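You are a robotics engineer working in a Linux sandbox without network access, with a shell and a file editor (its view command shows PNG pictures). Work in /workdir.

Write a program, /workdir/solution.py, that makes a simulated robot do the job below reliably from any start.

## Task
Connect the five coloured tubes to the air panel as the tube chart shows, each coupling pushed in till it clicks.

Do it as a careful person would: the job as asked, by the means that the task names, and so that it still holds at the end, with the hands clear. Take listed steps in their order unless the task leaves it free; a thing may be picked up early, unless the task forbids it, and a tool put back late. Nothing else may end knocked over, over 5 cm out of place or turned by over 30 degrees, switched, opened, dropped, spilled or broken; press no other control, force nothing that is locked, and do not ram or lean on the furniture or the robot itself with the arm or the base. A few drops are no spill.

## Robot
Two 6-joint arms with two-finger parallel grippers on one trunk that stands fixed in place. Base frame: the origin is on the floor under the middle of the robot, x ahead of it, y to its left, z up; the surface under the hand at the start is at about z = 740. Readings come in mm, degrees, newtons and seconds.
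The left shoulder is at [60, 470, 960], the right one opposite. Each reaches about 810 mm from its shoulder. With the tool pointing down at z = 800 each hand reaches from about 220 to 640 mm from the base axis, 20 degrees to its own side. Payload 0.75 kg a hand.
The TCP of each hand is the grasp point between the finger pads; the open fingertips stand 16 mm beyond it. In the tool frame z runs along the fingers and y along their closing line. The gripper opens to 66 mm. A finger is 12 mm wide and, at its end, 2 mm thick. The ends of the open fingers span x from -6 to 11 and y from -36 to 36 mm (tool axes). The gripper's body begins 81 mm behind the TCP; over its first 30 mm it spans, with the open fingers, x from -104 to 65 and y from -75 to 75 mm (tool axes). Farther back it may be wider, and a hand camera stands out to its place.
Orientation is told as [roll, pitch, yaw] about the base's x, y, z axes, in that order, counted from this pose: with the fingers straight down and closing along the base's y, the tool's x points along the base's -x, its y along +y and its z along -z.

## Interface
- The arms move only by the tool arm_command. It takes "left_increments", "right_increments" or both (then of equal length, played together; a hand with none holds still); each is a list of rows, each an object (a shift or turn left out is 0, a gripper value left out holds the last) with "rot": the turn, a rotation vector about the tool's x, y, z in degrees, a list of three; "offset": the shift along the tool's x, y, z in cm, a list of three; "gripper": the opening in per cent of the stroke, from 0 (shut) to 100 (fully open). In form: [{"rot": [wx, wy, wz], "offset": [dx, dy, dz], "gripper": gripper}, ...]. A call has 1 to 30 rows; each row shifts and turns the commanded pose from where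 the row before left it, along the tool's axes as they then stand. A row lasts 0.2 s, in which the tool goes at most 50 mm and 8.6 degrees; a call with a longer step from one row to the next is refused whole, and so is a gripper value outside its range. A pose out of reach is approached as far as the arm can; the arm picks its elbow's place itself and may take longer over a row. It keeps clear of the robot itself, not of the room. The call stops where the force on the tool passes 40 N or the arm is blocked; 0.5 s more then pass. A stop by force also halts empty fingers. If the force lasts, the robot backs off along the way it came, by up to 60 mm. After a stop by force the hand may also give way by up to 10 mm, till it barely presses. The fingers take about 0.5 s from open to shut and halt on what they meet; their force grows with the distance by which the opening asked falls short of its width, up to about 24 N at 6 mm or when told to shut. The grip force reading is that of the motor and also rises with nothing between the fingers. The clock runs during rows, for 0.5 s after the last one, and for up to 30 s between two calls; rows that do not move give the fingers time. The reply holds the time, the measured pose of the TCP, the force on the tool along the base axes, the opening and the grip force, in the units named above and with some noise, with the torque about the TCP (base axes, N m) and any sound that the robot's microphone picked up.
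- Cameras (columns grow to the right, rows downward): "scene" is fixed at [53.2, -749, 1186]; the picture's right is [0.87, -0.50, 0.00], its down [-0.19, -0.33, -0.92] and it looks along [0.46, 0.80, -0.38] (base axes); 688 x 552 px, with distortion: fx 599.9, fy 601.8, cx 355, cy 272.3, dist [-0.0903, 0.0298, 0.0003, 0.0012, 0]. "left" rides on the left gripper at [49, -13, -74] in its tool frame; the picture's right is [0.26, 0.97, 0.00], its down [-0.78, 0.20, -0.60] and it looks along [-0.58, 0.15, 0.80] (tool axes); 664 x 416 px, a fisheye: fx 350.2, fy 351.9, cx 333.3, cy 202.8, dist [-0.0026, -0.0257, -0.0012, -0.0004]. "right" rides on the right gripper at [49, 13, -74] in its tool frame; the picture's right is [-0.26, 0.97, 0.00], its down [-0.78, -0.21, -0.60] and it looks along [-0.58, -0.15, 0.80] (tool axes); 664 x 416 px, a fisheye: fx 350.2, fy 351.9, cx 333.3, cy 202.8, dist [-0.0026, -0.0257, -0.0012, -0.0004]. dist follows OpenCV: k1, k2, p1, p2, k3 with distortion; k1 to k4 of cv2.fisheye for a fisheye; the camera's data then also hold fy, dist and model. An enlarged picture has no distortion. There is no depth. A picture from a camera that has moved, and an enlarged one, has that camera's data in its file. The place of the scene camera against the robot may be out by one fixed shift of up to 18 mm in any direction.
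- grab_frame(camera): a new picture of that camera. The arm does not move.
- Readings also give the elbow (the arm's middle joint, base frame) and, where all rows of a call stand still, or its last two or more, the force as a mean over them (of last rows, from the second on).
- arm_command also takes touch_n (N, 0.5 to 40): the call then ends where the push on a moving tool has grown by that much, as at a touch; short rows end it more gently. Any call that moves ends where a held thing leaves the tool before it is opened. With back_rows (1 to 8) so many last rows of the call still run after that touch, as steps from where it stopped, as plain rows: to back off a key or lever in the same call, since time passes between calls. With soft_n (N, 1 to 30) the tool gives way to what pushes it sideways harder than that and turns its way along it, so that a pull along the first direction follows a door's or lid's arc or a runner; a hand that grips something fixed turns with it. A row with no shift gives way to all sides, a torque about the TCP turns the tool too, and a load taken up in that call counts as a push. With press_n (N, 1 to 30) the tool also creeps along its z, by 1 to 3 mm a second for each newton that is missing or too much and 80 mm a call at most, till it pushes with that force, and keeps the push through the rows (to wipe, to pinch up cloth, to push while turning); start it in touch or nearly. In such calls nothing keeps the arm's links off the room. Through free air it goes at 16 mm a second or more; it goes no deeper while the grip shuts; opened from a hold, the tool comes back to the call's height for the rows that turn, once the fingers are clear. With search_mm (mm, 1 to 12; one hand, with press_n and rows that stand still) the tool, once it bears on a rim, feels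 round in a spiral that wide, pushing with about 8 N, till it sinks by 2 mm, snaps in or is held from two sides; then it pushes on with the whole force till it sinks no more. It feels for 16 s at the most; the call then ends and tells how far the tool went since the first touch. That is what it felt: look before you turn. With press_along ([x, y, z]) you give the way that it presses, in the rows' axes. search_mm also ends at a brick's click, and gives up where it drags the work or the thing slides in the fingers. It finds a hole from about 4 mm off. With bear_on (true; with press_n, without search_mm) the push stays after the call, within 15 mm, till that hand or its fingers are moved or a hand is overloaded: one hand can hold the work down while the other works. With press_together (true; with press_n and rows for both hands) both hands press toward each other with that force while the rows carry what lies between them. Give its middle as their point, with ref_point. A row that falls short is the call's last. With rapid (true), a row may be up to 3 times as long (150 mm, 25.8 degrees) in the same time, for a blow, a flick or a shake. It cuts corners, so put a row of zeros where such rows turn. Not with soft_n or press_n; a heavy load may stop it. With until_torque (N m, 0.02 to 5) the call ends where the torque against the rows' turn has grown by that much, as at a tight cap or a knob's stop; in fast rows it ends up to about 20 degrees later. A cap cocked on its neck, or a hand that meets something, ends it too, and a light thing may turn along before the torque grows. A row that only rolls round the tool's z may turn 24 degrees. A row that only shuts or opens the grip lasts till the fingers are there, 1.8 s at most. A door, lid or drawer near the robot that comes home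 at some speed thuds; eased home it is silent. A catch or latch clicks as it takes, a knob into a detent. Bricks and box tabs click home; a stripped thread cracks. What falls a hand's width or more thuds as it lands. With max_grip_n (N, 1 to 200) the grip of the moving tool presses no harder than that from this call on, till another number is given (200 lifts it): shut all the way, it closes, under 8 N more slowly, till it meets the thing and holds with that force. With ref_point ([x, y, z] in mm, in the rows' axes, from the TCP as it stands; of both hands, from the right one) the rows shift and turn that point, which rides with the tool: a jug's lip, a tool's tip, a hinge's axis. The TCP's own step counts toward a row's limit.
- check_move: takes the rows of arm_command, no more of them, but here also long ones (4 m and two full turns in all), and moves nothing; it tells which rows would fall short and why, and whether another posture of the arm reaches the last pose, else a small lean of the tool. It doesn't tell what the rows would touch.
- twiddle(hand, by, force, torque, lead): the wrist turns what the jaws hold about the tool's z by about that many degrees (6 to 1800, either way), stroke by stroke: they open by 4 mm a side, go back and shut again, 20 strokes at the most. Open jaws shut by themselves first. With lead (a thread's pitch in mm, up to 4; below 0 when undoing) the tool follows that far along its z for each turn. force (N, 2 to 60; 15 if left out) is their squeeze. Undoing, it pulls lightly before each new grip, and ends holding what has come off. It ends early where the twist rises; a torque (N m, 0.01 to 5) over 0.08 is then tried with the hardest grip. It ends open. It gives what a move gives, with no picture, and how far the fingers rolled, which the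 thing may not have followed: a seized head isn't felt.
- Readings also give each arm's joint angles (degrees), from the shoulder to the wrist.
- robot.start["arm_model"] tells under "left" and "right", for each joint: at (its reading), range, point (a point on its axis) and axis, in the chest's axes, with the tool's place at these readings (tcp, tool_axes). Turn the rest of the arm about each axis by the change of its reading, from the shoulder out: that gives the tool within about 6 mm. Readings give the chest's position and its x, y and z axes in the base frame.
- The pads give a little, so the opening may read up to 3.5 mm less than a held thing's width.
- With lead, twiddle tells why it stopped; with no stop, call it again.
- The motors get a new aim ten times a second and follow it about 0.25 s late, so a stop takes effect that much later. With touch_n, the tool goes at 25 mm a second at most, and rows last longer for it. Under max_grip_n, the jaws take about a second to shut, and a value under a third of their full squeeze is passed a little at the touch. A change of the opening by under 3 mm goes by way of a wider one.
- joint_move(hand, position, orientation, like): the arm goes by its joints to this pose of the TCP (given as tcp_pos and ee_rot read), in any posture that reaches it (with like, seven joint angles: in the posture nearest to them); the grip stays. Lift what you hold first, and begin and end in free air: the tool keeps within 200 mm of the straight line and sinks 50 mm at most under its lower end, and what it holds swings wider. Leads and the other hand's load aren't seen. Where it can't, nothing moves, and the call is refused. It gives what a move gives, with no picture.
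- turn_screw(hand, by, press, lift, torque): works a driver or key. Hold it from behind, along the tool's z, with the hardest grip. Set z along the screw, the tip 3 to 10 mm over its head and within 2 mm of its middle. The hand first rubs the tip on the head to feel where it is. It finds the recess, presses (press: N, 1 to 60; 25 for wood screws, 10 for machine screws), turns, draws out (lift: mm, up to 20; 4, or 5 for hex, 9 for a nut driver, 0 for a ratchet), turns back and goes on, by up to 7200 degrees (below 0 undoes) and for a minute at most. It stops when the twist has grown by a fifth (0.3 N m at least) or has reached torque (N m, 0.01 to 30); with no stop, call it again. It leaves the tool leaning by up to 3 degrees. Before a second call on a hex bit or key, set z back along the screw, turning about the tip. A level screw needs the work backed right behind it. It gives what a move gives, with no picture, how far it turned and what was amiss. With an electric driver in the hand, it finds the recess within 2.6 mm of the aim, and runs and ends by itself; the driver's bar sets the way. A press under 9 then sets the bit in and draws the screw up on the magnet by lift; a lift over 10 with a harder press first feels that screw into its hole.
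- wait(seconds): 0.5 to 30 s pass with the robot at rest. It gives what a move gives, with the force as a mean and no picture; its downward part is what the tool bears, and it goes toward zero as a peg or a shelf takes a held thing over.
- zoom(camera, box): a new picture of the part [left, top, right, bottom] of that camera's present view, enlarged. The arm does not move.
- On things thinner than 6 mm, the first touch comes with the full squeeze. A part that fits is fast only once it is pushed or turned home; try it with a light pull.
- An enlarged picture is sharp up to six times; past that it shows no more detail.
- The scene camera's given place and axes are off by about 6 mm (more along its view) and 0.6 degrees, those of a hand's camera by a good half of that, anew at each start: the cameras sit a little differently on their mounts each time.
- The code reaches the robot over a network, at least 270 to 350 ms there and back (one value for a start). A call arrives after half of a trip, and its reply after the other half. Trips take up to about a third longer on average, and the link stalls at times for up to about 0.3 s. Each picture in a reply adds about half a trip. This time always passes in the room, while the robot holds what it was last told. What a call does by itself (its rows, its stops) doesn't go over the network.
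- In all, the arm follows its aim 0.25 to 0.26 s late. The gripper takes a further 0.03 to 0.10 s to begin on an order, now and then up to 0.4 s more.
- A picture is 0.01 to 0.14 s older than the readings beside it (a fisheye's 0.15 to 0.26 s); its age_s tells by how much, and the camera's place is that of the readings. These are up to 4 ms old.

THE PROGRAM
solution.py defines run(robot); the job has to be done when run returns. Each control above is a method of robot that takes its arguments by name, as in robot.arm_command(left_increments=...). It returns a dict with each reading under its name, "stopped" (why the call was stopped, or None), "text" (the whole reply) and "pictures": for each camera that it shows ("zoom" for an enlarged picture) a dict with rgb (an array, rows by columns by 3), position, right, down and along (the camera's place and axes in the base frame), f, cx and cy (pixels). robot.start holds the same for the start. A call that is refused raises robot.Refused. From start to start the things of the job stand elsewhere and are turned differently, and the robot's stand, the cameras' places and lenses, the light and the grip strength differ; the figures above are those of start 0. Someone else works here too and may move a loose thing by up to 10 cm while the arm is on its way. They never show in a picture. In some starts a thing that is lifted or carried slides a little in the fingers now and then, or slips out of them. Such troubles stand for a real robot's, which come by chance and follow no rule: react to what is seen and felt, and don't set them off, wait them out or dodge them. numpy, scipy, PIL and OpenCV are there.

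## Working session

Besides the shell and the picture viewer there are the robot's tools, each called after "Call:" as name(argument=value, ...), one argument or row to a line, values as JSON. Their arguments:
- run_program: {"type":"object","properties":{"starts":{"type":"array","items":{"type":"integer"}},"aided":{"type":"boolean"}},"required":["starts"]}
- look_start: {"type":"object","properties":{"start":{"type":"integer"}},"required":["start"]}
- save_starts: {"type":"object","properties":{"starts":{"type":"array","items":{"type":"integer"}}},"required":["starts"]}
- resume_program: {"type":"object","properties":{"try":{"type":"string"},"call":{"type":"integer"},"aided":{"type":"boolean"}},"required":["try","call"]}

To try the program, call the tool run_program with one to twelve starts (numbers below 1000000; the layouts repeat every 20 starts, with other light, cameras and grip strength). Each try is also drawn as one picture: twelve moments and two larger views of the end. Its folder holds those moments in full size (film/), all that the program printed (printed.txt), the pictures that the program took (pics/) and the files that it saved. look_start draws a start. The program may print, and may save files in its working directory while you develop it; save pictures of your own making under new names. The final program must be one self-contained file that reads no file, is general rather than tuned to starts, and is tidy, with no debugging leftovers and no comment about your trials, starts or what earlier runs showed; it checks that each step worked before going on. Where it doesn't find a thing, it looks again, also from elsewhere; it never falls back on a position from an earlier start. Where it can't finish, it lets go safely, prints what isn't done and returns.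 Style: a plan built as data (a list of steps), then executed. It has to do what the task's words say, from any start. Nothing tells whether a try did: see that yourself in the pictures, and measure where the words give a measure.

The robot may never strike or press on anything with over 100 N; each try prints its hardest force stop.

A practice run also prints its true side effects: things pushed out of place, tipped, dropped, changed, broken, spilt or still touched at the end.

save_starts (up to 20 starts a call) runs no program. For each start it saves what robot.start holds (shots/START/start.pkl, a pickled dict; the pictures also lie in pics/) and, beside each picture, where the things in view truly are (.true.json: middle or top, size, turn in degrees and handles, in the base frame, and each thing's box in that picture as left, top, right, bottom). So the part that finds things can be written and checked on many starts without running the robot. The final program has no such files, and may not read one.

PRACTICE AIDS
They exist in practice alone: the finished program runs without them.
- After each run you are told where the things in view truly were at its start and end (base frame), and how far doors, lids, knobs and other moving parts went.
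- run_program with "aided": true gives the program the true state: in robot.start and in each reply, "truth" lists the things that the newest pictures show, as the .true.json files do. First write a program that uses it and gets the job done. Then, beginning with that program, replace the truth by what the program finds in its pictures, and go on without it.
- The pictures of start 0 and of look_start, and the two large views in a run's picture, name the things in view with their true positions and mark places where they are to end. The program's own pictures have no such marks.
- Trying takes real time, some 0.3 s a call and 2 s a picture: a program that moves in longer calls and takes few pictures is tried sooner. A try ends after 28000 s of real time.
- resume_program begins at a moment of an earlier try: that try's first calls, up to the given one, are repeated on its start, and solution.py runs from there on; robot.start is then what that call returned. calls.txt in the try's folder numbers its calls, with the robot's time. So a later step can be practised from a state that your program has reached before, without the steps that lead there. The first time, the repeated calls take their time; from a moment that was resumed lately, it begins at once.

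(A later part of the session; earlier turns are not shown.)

```bash
cd /workdir; cat src/20_panel.py src/30_coupling.py
```

```text
# ---------------------------------------------------------------- the panel

RING, LINE, STRIP = range(3)
Fix = namedtuple("Fix", "pose pivot information marks rings borders")


def panel_marks():
    """Points on the panel's printed edges: place, normal in the face, the face's normal, kind."""
    marks = []
    for port in range(len(PORTS)):
        for radius, sign, count in ((RING_OUTER, 1, 28), (RING_INNER, -1, 12)):
            for angle in np.linspace(0, 2 * np.pi, count, endpoint=False):
                out = Y * math.cos(angle) + Z * math.sin(angle)
                marks.append((port_place(port) + radius * out, sign * out, -X, RING))
    for left, right in zip(BORDERS[:-1] - FRAME_GAP, BORDERS[1:] + FRAME_GAP):
        for y in np.arange(left - 4, right + 3, -5.0):
            marks += [([0, y, z], Z, -X, LINE) for z in FRAME_HEIGHTS]
            marks += [([x, y, PANEL_HEIGHT], out, Z, STRIP) for x, out in zip(NAME_STRIP, (-X, X))]
            marks.append(([FRAME_ON_TOP, y, PANEL_HEIGHT], X, Z, LINE))
        for y, out in ((left, Y), (right, -Y)):
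            marks += [([0, y, z], out, -X, LINE) for z in np.arange(22, 60, 4.0)]
            marks += [([x, y + 0.4 * out[1], PANEL_HEIGHT], out, Z, STRIP) for x in np.arange(28, 46, 3.0)]
    return [np.array(column) for column in zip(*marks)]


MARKS = panel_marks()


def spot_panel(picture):
    """The best place for the panel in an overview, by its name strips and rings: (score, pose)."""
    cell = 2.5

    def band(image, start, end, axis):
        width = max(1, round((end - start) / cell))
        mean = cv2.blur(image, (width, 1) if axis else (1, width), borderType=cv2.BORDER_REPLICATE)
        return np.roll(mean, -round((start + end) / 2 / cell), axis)

    def beside(image, y):
        return np.roll(image, -round(y / cell), 1)

    grey, yellow = picture.grey(), picture.yellowness()
    grid = np.stack(np.meshgrid(np.arange(350, 800, cell), np.arange(-700, 700, cell), [TABLE_Z], indexing="ij"), -1)[:, :, 0]
    half, rim, best = BORDERS[0], round((BORDERS[0] + 60) / cell), (-np.inf, None)
    for yaw in np.radians(np.arange(-18, 18.1, 1.5)):
        floor = grid @ turn(Z * yaw).T
        top = np.nan_to_num(sample(grey, picture.project(floor + Z * PANEL_HEIGHT)))
        strip = band(top, NAME_STRIP[0] + 1, NAME_STRIP[1] - 1, 0)
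        dark = ramp(np.minimum(band(top, 0, 24, 0), band(top, 49, 56, 0)) - strip, 0, 0.35)
        gap = ramp(strip - np.maximum(band(strip, 4, 10, 1), band(strip, -10, -4, 1)), 0, 0.3)
        front = band(np.nan_to_num(sample(yellow, picture.project(floor + Z * PORT_HEIGHT))), -10, 10, 0)
        ring = ramp(band(front, -10, 10, 1) - np.maximum(band(front, 15, 35, 1), band(front, -35, -15, 1)), 0, 0.06)
        gap, ring = cv2.dilate(gap, np.ones((1, 3))), cv2.dilate(ring, np.ones((3, 3)))
        score = 10 * band(dark, -half, half, 1) - band(dark, half + 5, half + 60, 1) - band(dark, -half - 60, -half - 5, 1)
        score += sum(beside(gap, y) for y in BORDERS[1:-1])
        score += sum(beside(ring, port_place(i)[1]) * (1 if 0 <= i < len(PORTS) else -1) for i in range(-1, len(PORTS) + 1))
        score, floor = score[:-25, rim:-rim], floor[:-25, rim:-rim]
        at = np.unravel_index(score.argmax(), score.shape)
        if score[at] > best[0]:
            best = (float(score[at]), Pose(floor[at], turn(Z * yaw)))
    return best


def spot_rings(picture, panel, reach):
    """Rings within reach of their expected places: where they are on the panel and in the picture."""
    k = np.arange(-15, 16)
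    radius = np.hypot(*np.meshgrid(k, k))
    template = ((radius > RING_INNER) & (radius < RING_OUTER)).astype(np.float32)
    side, up = np.meshgrid(*[np.arange(-reach - 15, reach + 16)] * 2)
    yellow, found = picture.yellowness(), []
    for port in range(len(PORTS)):
        centre = panel.at(port_place(port))
        sight = unit(centre - picture.pose.p)
        if sight @ panel.R[:, 0] > 0.5 and sight @ picture.pose.R[:, 2] > 0.55:
            pixels = picture.project(panel.at(port_place(port) + side[..., None] * Y + up[..., None] * Z))
            patch = np.nan_to_num(sample(yellow, pixels))
            match = cv2.matchTemplate(patch, template, cv2.TM_CCOEFF_NORMED)
            match *= cv2.matchTemplate(patch, template, cv2.TM_CCOEFF) > 5
            v, u = np.unravel_index(match.argmax(), match.shape)
            if match[v, u] > 0.65:
                found.append((centre, pixels[v + 15, u + 15]))
    return found


def fix_on_panel(picture, panel, pivot, shift, tilt, reach=0):
    """The camera's pose as the panel's marks give it, or None. shift and tilt: how far it may be off."""
    start, x = picture.pose, np.zeros(6)
    sigma = np.repeat([shift, math.radians(tilt)], 3)

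    def settle(x, points, targets, across, noise, weight=1.0, softs=(8, 4, 2, 2)):
        def misses(x):
            return ((picture.project(points, start.moved(x, pivot)) - targets) * across).sum(1) / noise
        result = fit(misses, x, sigma, weight, softs)
        picture.pose = start.moved(result[0], pivot)
        return result

    try:
        for span in (reach, min(reach, 12)) if reach else ():
            rings = spot_rings(picture, panel, span)
            if rings:
                points, targets = (np.repeat(column, 2, axis=0) for column in zip(*rings))
                across = np.tile(np.eye(2), (len(rings), 1))
                x = settle(x, points, targets, across, 0.7 * picture.scale(points), softs=(1e3, 20, 8, 4, 2))[0]
        points, normals, faces, kinds = panel.at(MARKS[0]), MARKS[1] @ panel.R.T, MARKS[2] @ panel.R.T, MARKS[3]
        keep = picture.shows(points) & ((unit(picture.pose.p - points) * faces).sum(1) > 0.3)
        if keep.sum() < 15:
            return None
        points, normals, faces, kinds = points[keep], normals[keep], faces[keep], kinds[keep]
        image = np.dstack([picture.grey(), picture.yellowness()])
        image[picture.hidden] = np.nan
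        for span in (3.0, 2.5, 2.0, 1.5, 1.0, 1.0):
            profiles, uv, across, step, weight = cross_sections(picture, image, points, np.cross(normals, faces), normals)
            grey, light = profiles[..., 0], np.exp(profiles[..., 0])
            response = np.choose(kinds[:, None], [
                fall(profiles[..., 1]) / 0.045,
                (np.minimum(grey[:, :-8], grey[:, 8:]) - grey[:, 4:-4]) / 0.12,
                -fall(light) / (0.25 * np.nan_to_num(light).max(1, keepdims=True) + 1)])
            scale = picture.scale(points)
            where, height = nearest_edges(response, step, span * scale * np.where(kinds == LINE, 0.7, 1))
            use = height > 0.5
            if use.sum() < 15:
                return None
            targets = uv + across * (where * step)[:, None]
            noise = span * np.maximum(0.2 * scale, 0.45)
            x, information, r = settle(x, points[use], targets[use], across[use], noise[use], weight[use])
        good = np.abs(r) < 2
        if good.mean() < 0.75:
            return None
        border = (kinds != RING) & (np.abs(normals @ panel.R[:, 1]) > 0.9)
        marks, rings, borders = (int(mask[use][good].sum()) for mask in (kinds >= 0, kinds == RING, border))
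        missed = int((border & np.isfinite(sample(image, uv)[:, 0])).sum()) - borders
        return Fix(picture.pose, start.moved(x, pivot).at(start.local(pivot)), information, marks, rings, borders - missed)
    finally:
        picture.pose = start


# ---------------------------------------------------------------- the couplings

Coupling = namedtuple("Coupling", "place axis score")

# Where a coupling shows its colour and where it doesn't: (spots along and across it, radius there, coloured, weight).
PATTERN = [(lattice((-11, -7, -3, 1, 5, 8), (-5.5, 0, 5.5)), BODY_RADIUS, True, 3.0),
           (lattice((-21.5, -19.5), (-1.5, 0, 1.5)), 4.4, False, 1.5),
           (lattice((-27, -30, -33, -37), (0,)), 3.0, True, 2.0),
           (lattice((19, 22, 27, 33), (-1.5, 1.5)), 4.0, False, 1.5),
           (lattice((-10, -3, 4, 9), (-11, 11)), 0.0, False, 1.5),
           (lattice((-31, -25, 21, 26), (-7.5, 7.5)), 0.0, False, 1.0)]


def likeness(picture, colour, places, axes):
    """How well couplings of that colour at these places, pointing along these axes, match the picture: -1 to 1."""
    sight = picture.pose.p - places
    near = unit(sight - axes * (sight * axes).sum(1, keepdims=True))
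    side = np.cross(axes, near)
    total = 0.0
    for at, radius, coloured, weight in PATTERN:
        rise = np.sqrt(np.maximum(radius ** 2 - at[:, 1:] ** 2, 0))
        points = places[:, None] + axes[:, None] * at[:, :1] + side[:, None] * at[:, 1:] + near[:, None] * rise
        agreement = np.nan_to_num(2 * sample(picture.colours[colour], picture.project(points)) - 1).mean(1)
        total = total + weight * (agreement if coloured else -agreement)
    return total / sum(group[3] for group in PATTERN)


def match(picture, colour, pose):
    return float(likeness(picture, colour, pose.p[None], pose.R[None, :, 0])[0])


def shows_colour(eye, targets):
    """Whether the rays from the eye to the targets (a coupling's frame) first meet a coloured part."""
    depths = np.arange(-50, 50, 0.2)[:, None]
    points = targets[:, None] + unit(targets - eye)[:, None] * depths
    s, r = points[..., 0], np.hypot(points[..., 1], points[..., 2])
    hit = np.zeros(s.shape, int)
    for s0, r0, s1, r1, coloured in PROFILE:
        hit[(s >= s0) & (s < s1) & (r < r0 + (r1 - r0) * (s - s0) / (s1 - s0))] = 1 + coloured
    return hit[np.arange(len(hit)), (hit > 0).argmax(1)] == 2


def outline(eye):
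    """The edges of a coupling's colour as seen from the eye: points, tangents, normals out of the colour."""
    facing, points, tangents = math.atan2(eye[2], eye[1]), [], []
    for s, radius in ((-24.5, 3.0), (-24.5, 4.1), (-16.5, 4.75), (-16.5, 5.85), (-13.3, BODY_RADIUS), (11.2, 7.8)):
        for angle in facing + np.linspace(0, 2 * np.pi, round(5 * radius), endpoint=False):
            out = Y * math.cos(angle) + Z * math.sin(angle)
            points.append(X * s + radius * out)
            tangents.append(np.cross(X, out))
    for s0, r0, s1, r1, _ in [(-31.0, 3.0, -24.5, 3.0, True)] + PROFILE[1:4]:
        slope = (r1 - r0) / (s1 - s0)
        cosine = (r0 + slope * (eye[0] - s0)) / math.hypot(eye[1], eye[2])
        for angle in facing + math.acos(cosine) * np.array([-1, 1]) if abs(cosine) < 1 else ():
            out = Y * math.cos(angle) + Z * math.sin(angle)
            for s in np.arange(s0 + 1, s1 - 0.5, 1.3):
                points.append(X * s + (r0 + slope * (s - s0)) * out)
                tangents.append(unit(X + slope * out))
    points, tangents = np.array(points), np.array(tangents)
    normals = unit(np.cross(tangents, points - eye))
    inside, outside = (shows_colour(eye, points + side * 0.2 * normals) for side in (-1, 1))
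    edge = inside != outside
    return points[edge], tangents[edge], (normals * np.where(inside, 1, -1)[:, None])[edge]


def refine_coupling(pictures, colour, guess, expected, sigma):
    """Fit a coupling's outline to the pictures, from a guess and with a prior about the expected pose.

    sigma: the prior's spread along the expected pose's x, y, z and about its y and z.
    Gives the pose (x toward the nose) and the share of the outline in view that was found."""
    def posed(x):
        return expected @ Pose(x[:3], turn([0, x[3], x[4]]))

    def misses(x):
        return np.concatenate([((picture.project(posed(x).at(points)) - targets) * across).sum(1) / noise
                               for picture, points, targets, across, noise in edges])

    axis = guess.R[:, 0] @ expected.R
    swing = unit(np.cross(X, axis)) * math.acos(min(1, axis[0]))
    x = np.r_[expected.local(guess.p), swing[1:]]
    for count, span in enumerate((3.0, 2.5, 2.0, 1.5, 1.0, 0.7, 0.7)):
        pose, edges, weights, in_view = posed(x), [], [], 0
        if count % 3 == 0:
            outlines = [outline(pose.local(picture.pose.p)) for picture in pictures]
        for picture, (points, tangents, normals) in zip(pictures, outlines):
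            profiles, uv, across, step, weight = cross_sections(
                picture, picture.colours["dark" if colour == "black" else colour], pose.at(points), tangents @ pose.R.T, normals @ pose.R.T)
            scale, response = picture.scale(pose.at(points)), fall(profiles)
            where, height = nearest_edges(response, step, span * scale)
            clear = np.isfinite(response[:, response.shape[1] // 2])
            use = clear & (height > 0.15)
            targets, noise = uv + across * (where * step)[:, None], span * np.maximum(0.25 * scale, 0.6)
            edges.append((picture, points[use], targets[use], across[use], noise[use]))
            weights.append((weight * ramp(height, 0, 0.4))[use])
            in_view += clear.sum()
        if sum(map(len, weights)) < 12:
            return guess, 0.0
        x, _, r = fit(misses, x, sigma, np.concatenate(weights), (4, 2, 1.5))
    return posed(x), float((np.abs(r) < 2).sum() / max(in_view, 40))


def spot_couplings(picture, colour, panel):
    """The couplings of that colour that lie on the table in this picture, the likeliest first."""
    x, y = np.meshgrid(np.arange(-330, 120, 2.0), np.arange(-660, 660, 2.0), indexing="ij")
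    grid = panel.at(np.stack([x, y, np.full(x.shape, BODY_RADIUS)], -1))
    seen = ((x < 0) | (np.abs(y) > PANEL_HALF)) & in_plain_view(picture, grid)
    disc = cv2.getStructuringElement(cv2.MORPH_ELLIPSE, (7, 7)).astype(np.float32)
    top = np.nan_to_num(sample(picture.colours[colour], picture.project(grid))) * seen
    mass = cv2.filter2D(top, -1, disc / disc.sum())
    blob = mass - 0.9 * cv2.blur(top, (21, 21))
    peaks = np.argwhere((blob == cv2.dilate(blob, np.ones((7, 7)))) & (mass > 0.55) & (blob > 0.25))
    steps = lattice(np.arange(-7.5, 12.6, 2.5), (-3, 0, 3), np.radians(np.arange(0, 360, 10)))
    axes = np.c_[np.cos(steps[:, 2]), np.sin(steps[:, 2]), np.zeros(len(steps))]
    shifts = axes * steps[:, :1] + np.cross(Z, axes) * steps[:, 1:2]
    found = []
    for i, j in sorted(peaks, key=lambda at: -blob[tuple(at)])[:10]:
        scores = likeness(picture, colour, grid[i, j] + shifts, axes)
        best = scores.argmax()
        if scores[best] > 0.45:
            guess = along(grid[i, j] + shifts[best], axes[best])
            pose, share = refine_coupling([picture], colour, guess, guess, (5, 5, 2.0, 0.08, 0.2))
            score = match(picture, colour, pose)
            if score < scores[best] - 0.1:
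                pose, score = guess, scores[best]
            found.append(Coupling(pose.p, pose.R[:, 0], 0.7 * score + 0.3 * share))
    return distinct(found)


def in_plain_view(picture, points):
    steep = unit(picture.pose.p - points)[..., 2] > 0.35
    return picture.shows(points) & steep & (picture.scale(points) > 0.55)


def distinct(couplings):
    kept = []
    for coupling in sorted(couplings, key=lambda c: -c.score):
        if all(np.linalg.norm(coupling.place - other.place) > (22 if coupling.axis @ other.axis < -0.5 else 13) for other in kept):
            kept.append(coupling)
    return kept


def triangulate(first, second, colour, coupling):
    """The pose of a coupling that the first picture shows, with its height and slope from the second."""
    sight = unit(first.pose.p - coupling.place)
    steps = lattice(np.arange(-16, 70, 2.0), np.radians(np.arange(-40, 41, 5)))
    places = coupling.place + steps[:, :1] * sight
    axes = Rotation.from_rotvec(steps[:, 1:] * unit(np.cross(coupling.axis, sight))).apply(coupling.axis)
    scores = sum(likeness(picture, colour, places, axes) for picture in (first, second))
    scores -= 0.002 * np.abs(places[:, 2] - TABLE_Z - BODY_RADIUS) + 0.15 * np.abs(axes[:, 2])
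    guess = along(places[scores.argmax()], axes[scores.argmax()])
    return refine_coupling([first, second], colour, guess, guess, (5, 5, 5, 0.15, 0.2))


def in_fingers(place, axis):
    """The pose (tool axes) of a coupling that the flat fingers have closed on."""
    axis = unit(axis * [1, 0, 1])
    return Pose(place * [1, 0, 1], np.array([axis, Y, np.cross(axis, Y)]).T)


def find_held(picture, colour, held):
    """Where the coupling sits in the fingers (tool axes), and the share of its outline that was found."""
    expected = picture.tool @ held
    steps = lattice(np.arange(-16, 16.1, 2), np.arange(-8, 6.1, 2), np.radians(np.arange(-40, 41, 5)))
    places = expected.at(steps[:, :1] * X + steps[:, 1:2] * Z)
    axes = (np.cos(steps[:, 2:]) * X + np.sin(steps[:, 2:]) * Z) @ expected.R.T
    best = (likeness(picture, colour, places, axes) - np.abs(steps) @ [0.002, 0.01, 0.05]).argmax()
    moved = picture.tool @ in_fingers(picture.tool.local(places[best]), axes[best] @ picture.tool.R)
    fits = [refine_coupling([picture], colour, guess, guess, (4, 1.0, 2, 0.15, 0.02)) for guess in (expected, moved)]
    pose, share = fits[0] if fits[0][1] > fits[1][1] - 0.05 else fits[1]
    return picture.tool.inverse() @ pose, share


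def clutter(picture, colour, own):
    """An image of all tubes and couplings, less the own one: a list of (point, radius) along it."""
    mask = np.ones(picture.hidden.shape, np.float32)
    for point, radius in own:
        cv2.circle(mask, tuple(picture.project(point).round().astype(int).tolist()), round(radius * picture.scale(point)), 0, -1)
    images = {name: picture.colours[name] * (mask if name == colour else 1) for name in CHART}
    disc = cv2.getStructuringElement(cv2.MORPH_ELLIPSE, (round(2.3 * picture.scale(own[0][0])) * 2 + 1,) * 2)
    images["black"] = cv2.morphologyEx(np.nan_to_num(images["black"]) ** 3, cv2.MORPH_OPEN, disc)
    return np.max(list(images.values()), axis=0)


def crowding(views, tool, opening):
    """How much of other things (mm^3) lies where the fingers are to go, by all of the (picture, clutter) views."""
    points = lattice(np.arange(-18, 21, 2), np.arange(-31, 32, 2), np.arange(-25, 14, 2))
    points = points[intrusion(points, opening) > -1]
    filled = np.ones(len(points))
    for picture, image in views:
        filled = np.fmin(filled, sample(image, picture.project(tool.at(points))))
    beside = np.abs(points[:, 1])
    return float(8 * (filled > 0.5) @ np.select([beside < BODY_RADIUS, beside < opening / 2 + 2], [1.0, 0.5], 0.1))


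def trace_tube(picture, colour, coupling):
    """Points 5 mm apart on a tube that lies on the table, from its coupling on."""
    start = (coupling.place - TIP * coupling.axis) * [1, 1, 0] + Z * (TABLE_Z + 4)
    paths, angles, scores = start[None, None], np.array([heading(-coupling.axis)]), np.zeros(1)
    bends = np.radians([-18, -9, -4, 0, 4, 9, 18])
    for _ in range(26):
        angles = (angles[:, None] + bends).ravel()
        ways = np.c_[np.cos(angles), np.sin(angles), np.zeros(len(angles))]
        paths = np.repeat(paths, len(bends), axis=0)
        paths = np.concatenate([paths, paths[:, -1:] + 5 * ways[:, None]], axis=1)
        across = paths[:, -1:] + np.cross(Z, ways)[:, None] * np.array([-2, 0, 2])[:, None]
        on_tube = np.nan_to_num(sample(picture.colours[colour], picture.project(across))).mean(1)
        scores = (scores[:, None] - 2 * bends ** 2).ravel() + on_tube
        keep = np.argsort(-scores)[:150]
        paths, angles, scores = paths[keep], angles[keep], scores[keep]
    return paths[0]
```

```bash
cd /workdir; cat src/40_arm.py dev/rec.py dev/off.py
```

```text
# ---------------------------------------------------------------- the arms

class Chain:
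    """An arm's kinematics, from the model that the robot gives."""

    def __init__(self, start, hand):
        model = start["arm_model"][hand]
        chest = Pose(np.array(start["chest position"], float), np.array(start["chest axes"], float).T)
        self.joints = [i for i, axis in enumerate(model["axis"]) if np.linalg.norm(axis) > 0.5]
        self.zero = np.radians(model["at"])[self.joints]
        self.limits = np.radians(model["range"])[self.joints].T
        self.points = chest.at(model["point"])[self.joints]
        self.axes = unit(np.array(model["axis"], float)[self.joints] @ chest.R.T)
        self.tool = chest @ Pose(np.array(model["tcp"], float), Rotation.from_matrix(np.array(model["tool_axes"]).T).as_matrix())
        self.shoulder, elbow, wrist = self.points[[1, 2, 4]]
        self.upper, self.fore, self.hand = np.linalg.norm([elbow - self.shoulder, wrist - elbow, self.tool.p - wrist], axis=1)

    def forward(self, q):
        """The tool's pose and Jacobian."""
        R, t, points, axes = np.eye(3), np.zeros(3), [], []
        for point, axis, angle in zip(self.points, self.axes, q - self.zero):
            points.append(R @ point + t)
            axes.append(R @ axis)
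            R = R @ turn(axis * angle)
            t = points[-1] - R @ point
        tool = Pose(t, R) @ self.tool
        return tool, np.vstack([np.cross(axes, tool.p - np.array(points)).T, np.transpose(axes)])

    def inverse(self, pose, q):
        """The joint angles, near q, that come closest to the pose."""
        lever = np.repeat([1.0, 200.0], 3)
        for _ in range(40):
            tool, J = self.forward(q)
            miss = np.r_[pose.p - tool.p, turn_of(pose.R @ tool.R.T)] * lever
            if np.abs(miss).max() < 0.02:
                break
            J = J * lever[:, None]
            step = np.linalg.solve(J.T @ J + 25 * np.eye(6), J.T @ miss)
            q = np.clip(q + step * min(1, 0.3 / np.abs(step).max()), *self.limits)
        return q

    def within_reach(self, pose):
        """The pose, drawn toward the shoulder on its level if it lies too far out."""
        out = pose.p - self.hand * pose.R[:, 2] - self.shoulder
        longest = math.sqrt((self.upper + self.fore - 22) ** 2 - out[2] ** 2)
        return pose.shifted(out * [1, 1, 0] * min(0, longest / math.hypot(*out[:2]) - 1))

    def strain(self, pose):
        """0 for an easy pose, growing as the elbow or the wrist gets straight; infinite out of reach."""
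        wrist = pose.p - self.hand * pose.R[:, 2]
        span = np.linalg.norm(wrist - self.shoulder)
        spare = self.upper + self.fore - span
        if spare < 12 or span < 230:
            return np.inf
        out = (wrist - self.shoulder) / span
        angle = math.acos((self.upper ** 2 + span ** 2 - self.fore ** 2) / (2 * self.upper * span))
        elbow = self.shoulder + self.upper * (out * math.cos(angle) + unit(Z - out * out[2]) * math.sin(angle))
        forearm = unit(wrist - elbow)
        bend = math.degrees(math.acos(min(1, forearm @ pose.R[:, 2])))
        if bend > 118 or np.cross(forearm, pose.R[:, 2]) @ np.cross(Z, out) < 0.17:
            return np.inf
        return float(2 * ramp(spare, 45, 12) ** 2 + 2 * ramp(bend, 30, 10) ** 2)


class Arm:
    """Moves one hand to true poses: it allows for the joints' offsets and for their friction."""

    # Spread of the unknowns: joint offsets, sag of shoulder and elbow, shift and turn of the camera.
    SPREAD = np.r_[np.radians([1, 1, 1, 3, 3, 3, 0.3, 0.3]), 3, 3, 3, np.radians([0.4, 0.4, 0.4])]
    STIFFNESS = np.array([65, 260, 280, 70, 145, 20]) * 1e3

    def __init__(self, robot, hand):
        self.robot, self.hand, self.side = robot, hand, SIDES[hand]
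        self.chain = Chain(robot.start, hand)
        self.mount = self.chain.tool.inverse() @ Picture(robot.start["pictures"][hand]).pose
        self.errors = np.zeros(len(self.SPREAD))
        self.band = np.radians([0.25, 0.8, 0.5, 0.5, 0.4, 0.35])
        self.play = np.zeros(6)
        self.parked = False
        self.take(robot.start)
        self.aim = self.chain.forward(self.q)[0]

    def take(self, reply):
        angles = Rotation.from_euler("xyz", reply[self.hand + "_ee_rot"], degrees=True)
        pose = Pose(np.array(reply[self.hand + "_tcp_pos"], float), angles.as_matrix() @ DOWN)
        self.q = self.chain.inverse(pose, np.radians(reply[self.hand + "_joint angles"])[self.chain.joints])
        self.width = reply[self.hand + "_grip_width"]
        self.force = np.array(reply[self.hand + "_contact_force"], float)

    def offsets(self, q, errors):
        levers = self.chain.forward(q)[1][2, 1:3] / 300
        return errors[:6] + np.r_[0, errors[6:8] * levers, 0, 0, 0]

    def tool_at(self, q, errors):
        return self.chain.forward(q + self.offsets(q, errors))[0]

    def lens(self, errors):
        """The camera's pose in the tool's frame."""
        return self.mount.moved(errors[8:], self.mount.p)

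    @property
    def pose(self):
        return self.tool_at(self.q, self.errors)

    def command(self, aims, opening=None):
        """One call that leads the commanded pose through these aims. Gives what was heard."""
        rows = []
        for aim in aims:
            parts = math.ceil(max(np.linalg.norm(aim.p - self.aim.p) / 49, self.aim.angle_to(aim) / 0.148, 0.1))
            for part in range(parts):
                goal = self.aim.toward(aim, 1 / (parts - part))
                change, self.aim = self.aim.inverse() @ goal, goal
                rows.append({"offset": (change.p / 10).tolist(), "rot": np.degrees(turn_of(change.R)).tolist()})
        if opening is not None:
            rows[0]["gripper"] = 100 * opening / STROKE
        reply = self.robot.arm_command(**{self.hand + "_increments": rows[:30]})
        self.take(reply)
        self.parked = False
        if reply["stopped"]:
            self.play, self.aim = np.zeros(6), self.chain.forward(self.q)[0]
            raise Setback(f"the {self.hand} arm stopped: {reply['stopped']}")
        return str(reply.get("heard") or "")

    def go(self, *targets, step=30.0, opening=None):
        """Move through the targets on straight lines."""
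        for target in targets:
            start = self.pose
            count = math.ceil(max(np.linalg.norm(target.p - start.p) / step, start.angle_to(target) / 0.085, 0.1))
            poses = [start.toward(target, (k + 1) / count) for k in range(count)]
            for first in range(0, count, 26):
                self.follow(poses[first:first + 26], opening)

    def follow(self, poses, opening):
        """One call through these poses. A joint is led by its friction band, the way that it moves."""
        first, q, stuck, play, aims = self.q, self.q, self.q, self.play, []
        for pose in poses:
            offsets = self.offsets(q, self.errors)
            q = self.chain.inverse(pose, q + offsets) - offsets
            moves = np.abs(q - stuck) > np.radians(0.06)
            play, stuck = np.where(moves, np.sign(q - stuck), play), np.where(moves, q, stuck)
            aims.append(self.chain.forward(q + play * self.band)[0])
        self.aim = self.chain.forward(first + self.play * self.band)[0]
        self.command(aims, opening)
        turned = (self.play * play < -0.9) & (np.abs(q - first) > np.radians(2)) & (np.abs(q - self.q) < np.radians(1))
        self.band = np.clip(self.band + 0.2 * turned * play * (q - self.q), np.radians(0.1), np.radians(1.3))
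        self.play, self.aim = play, self.chain.forward(self.q + play * self.band)[0]

    def nudge(self, twist):
        """Shift and turn the commanded pose, whether or not the hand can follow. Gives what was heard."""
        aim = self.aim.moved(twist, self.aim.p)
        return self.command([self.aim.toward(aim, 0.5), aim])

    def relax(self):
        """Take the push of the nudges off."""
        here = self.chain.forward(self.q)[0]
        self.command([self.aim.toward(here, share) for share in (0.25, 0.5, 0.75, 1)])
        self.play = np.zeros(6)

    def give(self, direction):
        """The nudge that makes the soft joints push with one newton in that direction."""
        J = self.chain.forward(self.q)[1]
        return J @ (J[:3].T @ direction / self.STIFFNESS)

    def grip(self, opening):
        self.command([self.aim], opening)

    def over(self, target, height, opening=None):
        """Move to the target, crossing at that height or above."""
        ends = [Pose(np.r_[p[:2], max(p[2], height)], R) for p, R in (self.pose, target)]
        stages = [self.chain.within_reach(end) for end, pose in zip(ends, (self.pose, target)) if pose.p[2] < height - 5]
        self.go(*stages, self.chain.within_reach(target), opening=opening)

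    def back_off(self, distance, opening=None):
        """Draw the hand back along its fingers."""
        self.go(self.chain.within_reach(self.pose.shifted(-distance * self.pose.R[:, 2])), step=12, opening=opening)

    def park(self):
        if not self.parked:
            self.over(Pose(np.array([330.0, self.side * 400, 1020]), DOWN), CLEAR_Z, STROKE)
            self.parked = True

    def look(self, at=None, span=0.0):
        """A picture from this hand with its camera's true pose; enlarged to span mm round a point, if given."""
        if at is None:
            data = self.robot.grab_frame(camera=self.hand)["pictures"][self.hand]
        else:
            whole = Picture(self.robot.start["pictures"][self.hand])
            whole.pose = self.pose @ self.lens(self.errors)
            half = min(span / 2 * whole.scale(at), whole.size[1] / 2 - 1)
            middle = np.clip(whole.project(at), half, whole.size - 1 - half)
            box = [round(v) for v in (*(middle - half), *(middle + half))]
            data = self.robot.zoom(camera=self.hand, box=box)["pictures"]["zoom"]
        picture = Picture(data)
        picture.q = self.chain.inverse(picture.pose @ self.mount.inverse(), self.q)
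        picture.tool = self.tool_at(picture.q, self.errors)
        picture.pose = picture.tool @ self.lens(self.errors)
        picture.hide_fingers(picture.tool, self.width)
        return picture


class Calibration:
    """The panel's pose and the arms' errors, fitted together to all camera fixes on the panel."""

    SPREAD = np.array([15, 15, 1.5, math.radians(2)])
    SCATTER = np.diag(np.repeat([0.3, math.radians(0.1)], 3) ** 2)

    def __init__(self, arms, panel):
        self.arms, self.first, self.panel, self.fixes = arms, panel, panel, []
        self.x = np.zeros(len(self.SPREAD) + len(arms) * len(Arm.SPREAD))

    def split(self, x):
        panel = self.first.moved(np.r_[x[:3], 0, 0, x[3]], self.first.p)
        return panel, dict(zip(self.arms, np.split(x[4:], len(self.arms))))

    def add(self, arm, q, fix):
        """Fit anew with this fix; one that disagrees with the others is left out. Gives whether it was kept."""
        whiten = np.linalg.cholesky(np.linalg.inv(np.linalg.inv(fix.information) + self.SCATTER)).T
        self.fixes.append((arm, q, self.panel.inverse() @ fix.pose, fix.pose.local(fix.pivot), whiten))
        spread = np.r_[self.SPREAD, np.tile(Arm.SPREAD, len(self.arms))]
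        x, _, misses = fit(self.misses, self.x, spread, softs=(30, 6, 3))
        dbg("   cal", np.sqrt((misses.reshape(-1, 6) ** 2).mean(1)))  # DEV
        if np.sqrt(np.mean(misses[-6:] ** 2)) > 4:
            self.fixes.pop()
            return False
        self.x, (self.panel, errors) = x, self.split(x)
        for each in self.arms:
            each.errors = errors[each]
        return True

    def misses(self, x):
        panel, errors = self.split(x)
        rows = []
        for arm, q, seen, pivot, whiten in self.fixes:
            model, seen = arm.tool_at(q, errors[arm]) @ arm.lens(errors[arm]), panel @ seen
            rows.append(whiten @ np.r_[model.at(pivot) - seen.at(pivot), turn_of(model.R @ seen.R.T)])
        return np.concatenate(rows)

import pickle, time, traceback
DBG = open("dbg.txt", "w")
np.set_printoptions(precision=1, suppress=True, linewidth=220)
NOTES = []
def dbg(*a):
    print(f"[{REC.n if REC else 0}]", *[f"{v:.2f}" if isinstance(v, (float, np.floating)) else v for v in a], file=DBG, flush=True)
def note(tag, picture=None, **kw):
    d = dict(tag=tag, n=REC.n, truth=REC.truth, **kw)
    if picture is not None:
        d.update(data={**picture.data, "rgb": cv2.imencode(".png", np.asarray(picture.data["rgb"]))[1]}, pose=tuple(picture.pose), hidden=np.packbits(picture.hidden),
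                 tool=tuple(picture.tool) if hasattr(picture, "tool") else None, call=picture.call)
    NOTES.append(d)
REC = None
class Recorder:
    def __init__(self, robot):
        global REC
        REC = self; self.robot = robot; self.start = robot.start; self.Refused = robot.Refused; self.n = 0; self.truth = robot.start.get("truth"); self.t0 = time.time()
    def __getattr__(self, name):
        f = getattr(self.robot, name)
        def call(**kw):
            r = f(**kw); self.n += 1
            if r.get("truth"): self.truth = r["truth"]
            extra = [l for l in r["text"].split("\n") if not l.startswith(("left", "right", "chest", "t:", "taken", "stops so far")) and "of its own" not in l]
            if extra: dbg("   TEXT", extra)
            return r
        return call
def truth(colour):
    out = []
    for t in REC.truth or []:
        if t["name"] == colour + " coupling":
            a, b = np.radians(t["yaw"] + 90), np.radians(t["tilt"]); d = np.array([np.cos(a) * np.sin(b), np.sin(a) * np.sin(b), np.cos(b)])
            out.append((np.array(t["centre"]), d))
    return out
_init = Picture.__init__
def _keep(self, data):
    _init(self, data); self.data = data; self.call = REC.n if REC else 0
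Picture.__init__ = _keep
PUSH = []
def dbg_err(job, colour, pose):
    T = truth(colour)
    if not T: return ("-",)
    c, d = min(T, key=lambda t: np.linalg.norm(t[0] - pose.p)); a = pose.R[:, 0]
    return pose.p - c, round(math.degrees(math.acos(min(1, abs(a @ d))))), "pitch", round(math.degrees(math.asin(a[2]))), "head", round(math.degrees(heading(a)))
def dbg_ends(job, colour, found):
    out = []
    for e in found:
        T = truth(colour); d = min([np.linalg.norm(t[0] - e.place) for t in T] or [-1])
        out.append(f"{job.bench.panel.local(e.place).round()} {math.degrees(heading(e.axis)):.0f}d s{e.score:.2f} e{d:.0f}")
    if out: dbg("    see", colour, "; ".join(out))
def dbg_seated(job, arm, colour, port, held):
    pass
def finish(job=None):
    dbg("real time", time.time() - REC.t0, "cpu", time.process_time(), "seated", job and job.bench and sorted(job.bench.seated))
    if job and job.bench: pickle.dump(tuple(job.bench.panel), open("panel.pkl", "wb"))
    pickle.dump(NOTES, open("notes.pkl", "wb"))
import glob,sys,pickle
sys.path.insert(0,'/workdir/dev'); from sheet import sheet
for _f in sorted(glob.glob('/workdir/src/[0-4]*.py')): exec(open(_f).read())
np.set_printoptions(precision=1,suppress=True,linewidth=220)
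def notes(run): return pickle.load(open(f'/workdir/runs/{run}/notes.pkl','rb'))
def load(n):
    d=dict(n['data']); d['rgb']=cv2.imdecode(d['rgb'],1); p=Picture(d); p.raw=d['rgb']; p.pose=Pose(*n['pose'])
    p.hidden=np.unpackbits(n['hidden'])[:p.hidden.size].reshape(p.hidden.shape).astype(bool)
    if n.get('tool'): p.tool=Pose(*n['tool'])
    return p
def bgr(p,gain=1.0): return np.clip(p.raw[...,::-1]*gain,0,255).astype(np.uint8).copy()
def draw(im,p,pose,col=(0,255,0)):
    for uv in p.project(pose.at(outline(pose.local(p.pose.p))[0])): cv2.circle(im,tuple(uv.round().astype(int)),1,col,-1)
def true_of(n,colour):
    out=[]
    for t in n['truth'] or []:
        if t['name']==colour+' coupling':
            a,b=np.radians(t['yaw']+90),np.radians(t['tilt']); out.append((np.array(t['centre']),np.array([np.cos(a)*np.sin(b),np.sin(a)*np.sin(b),np.cos(b)])))
    return out
```

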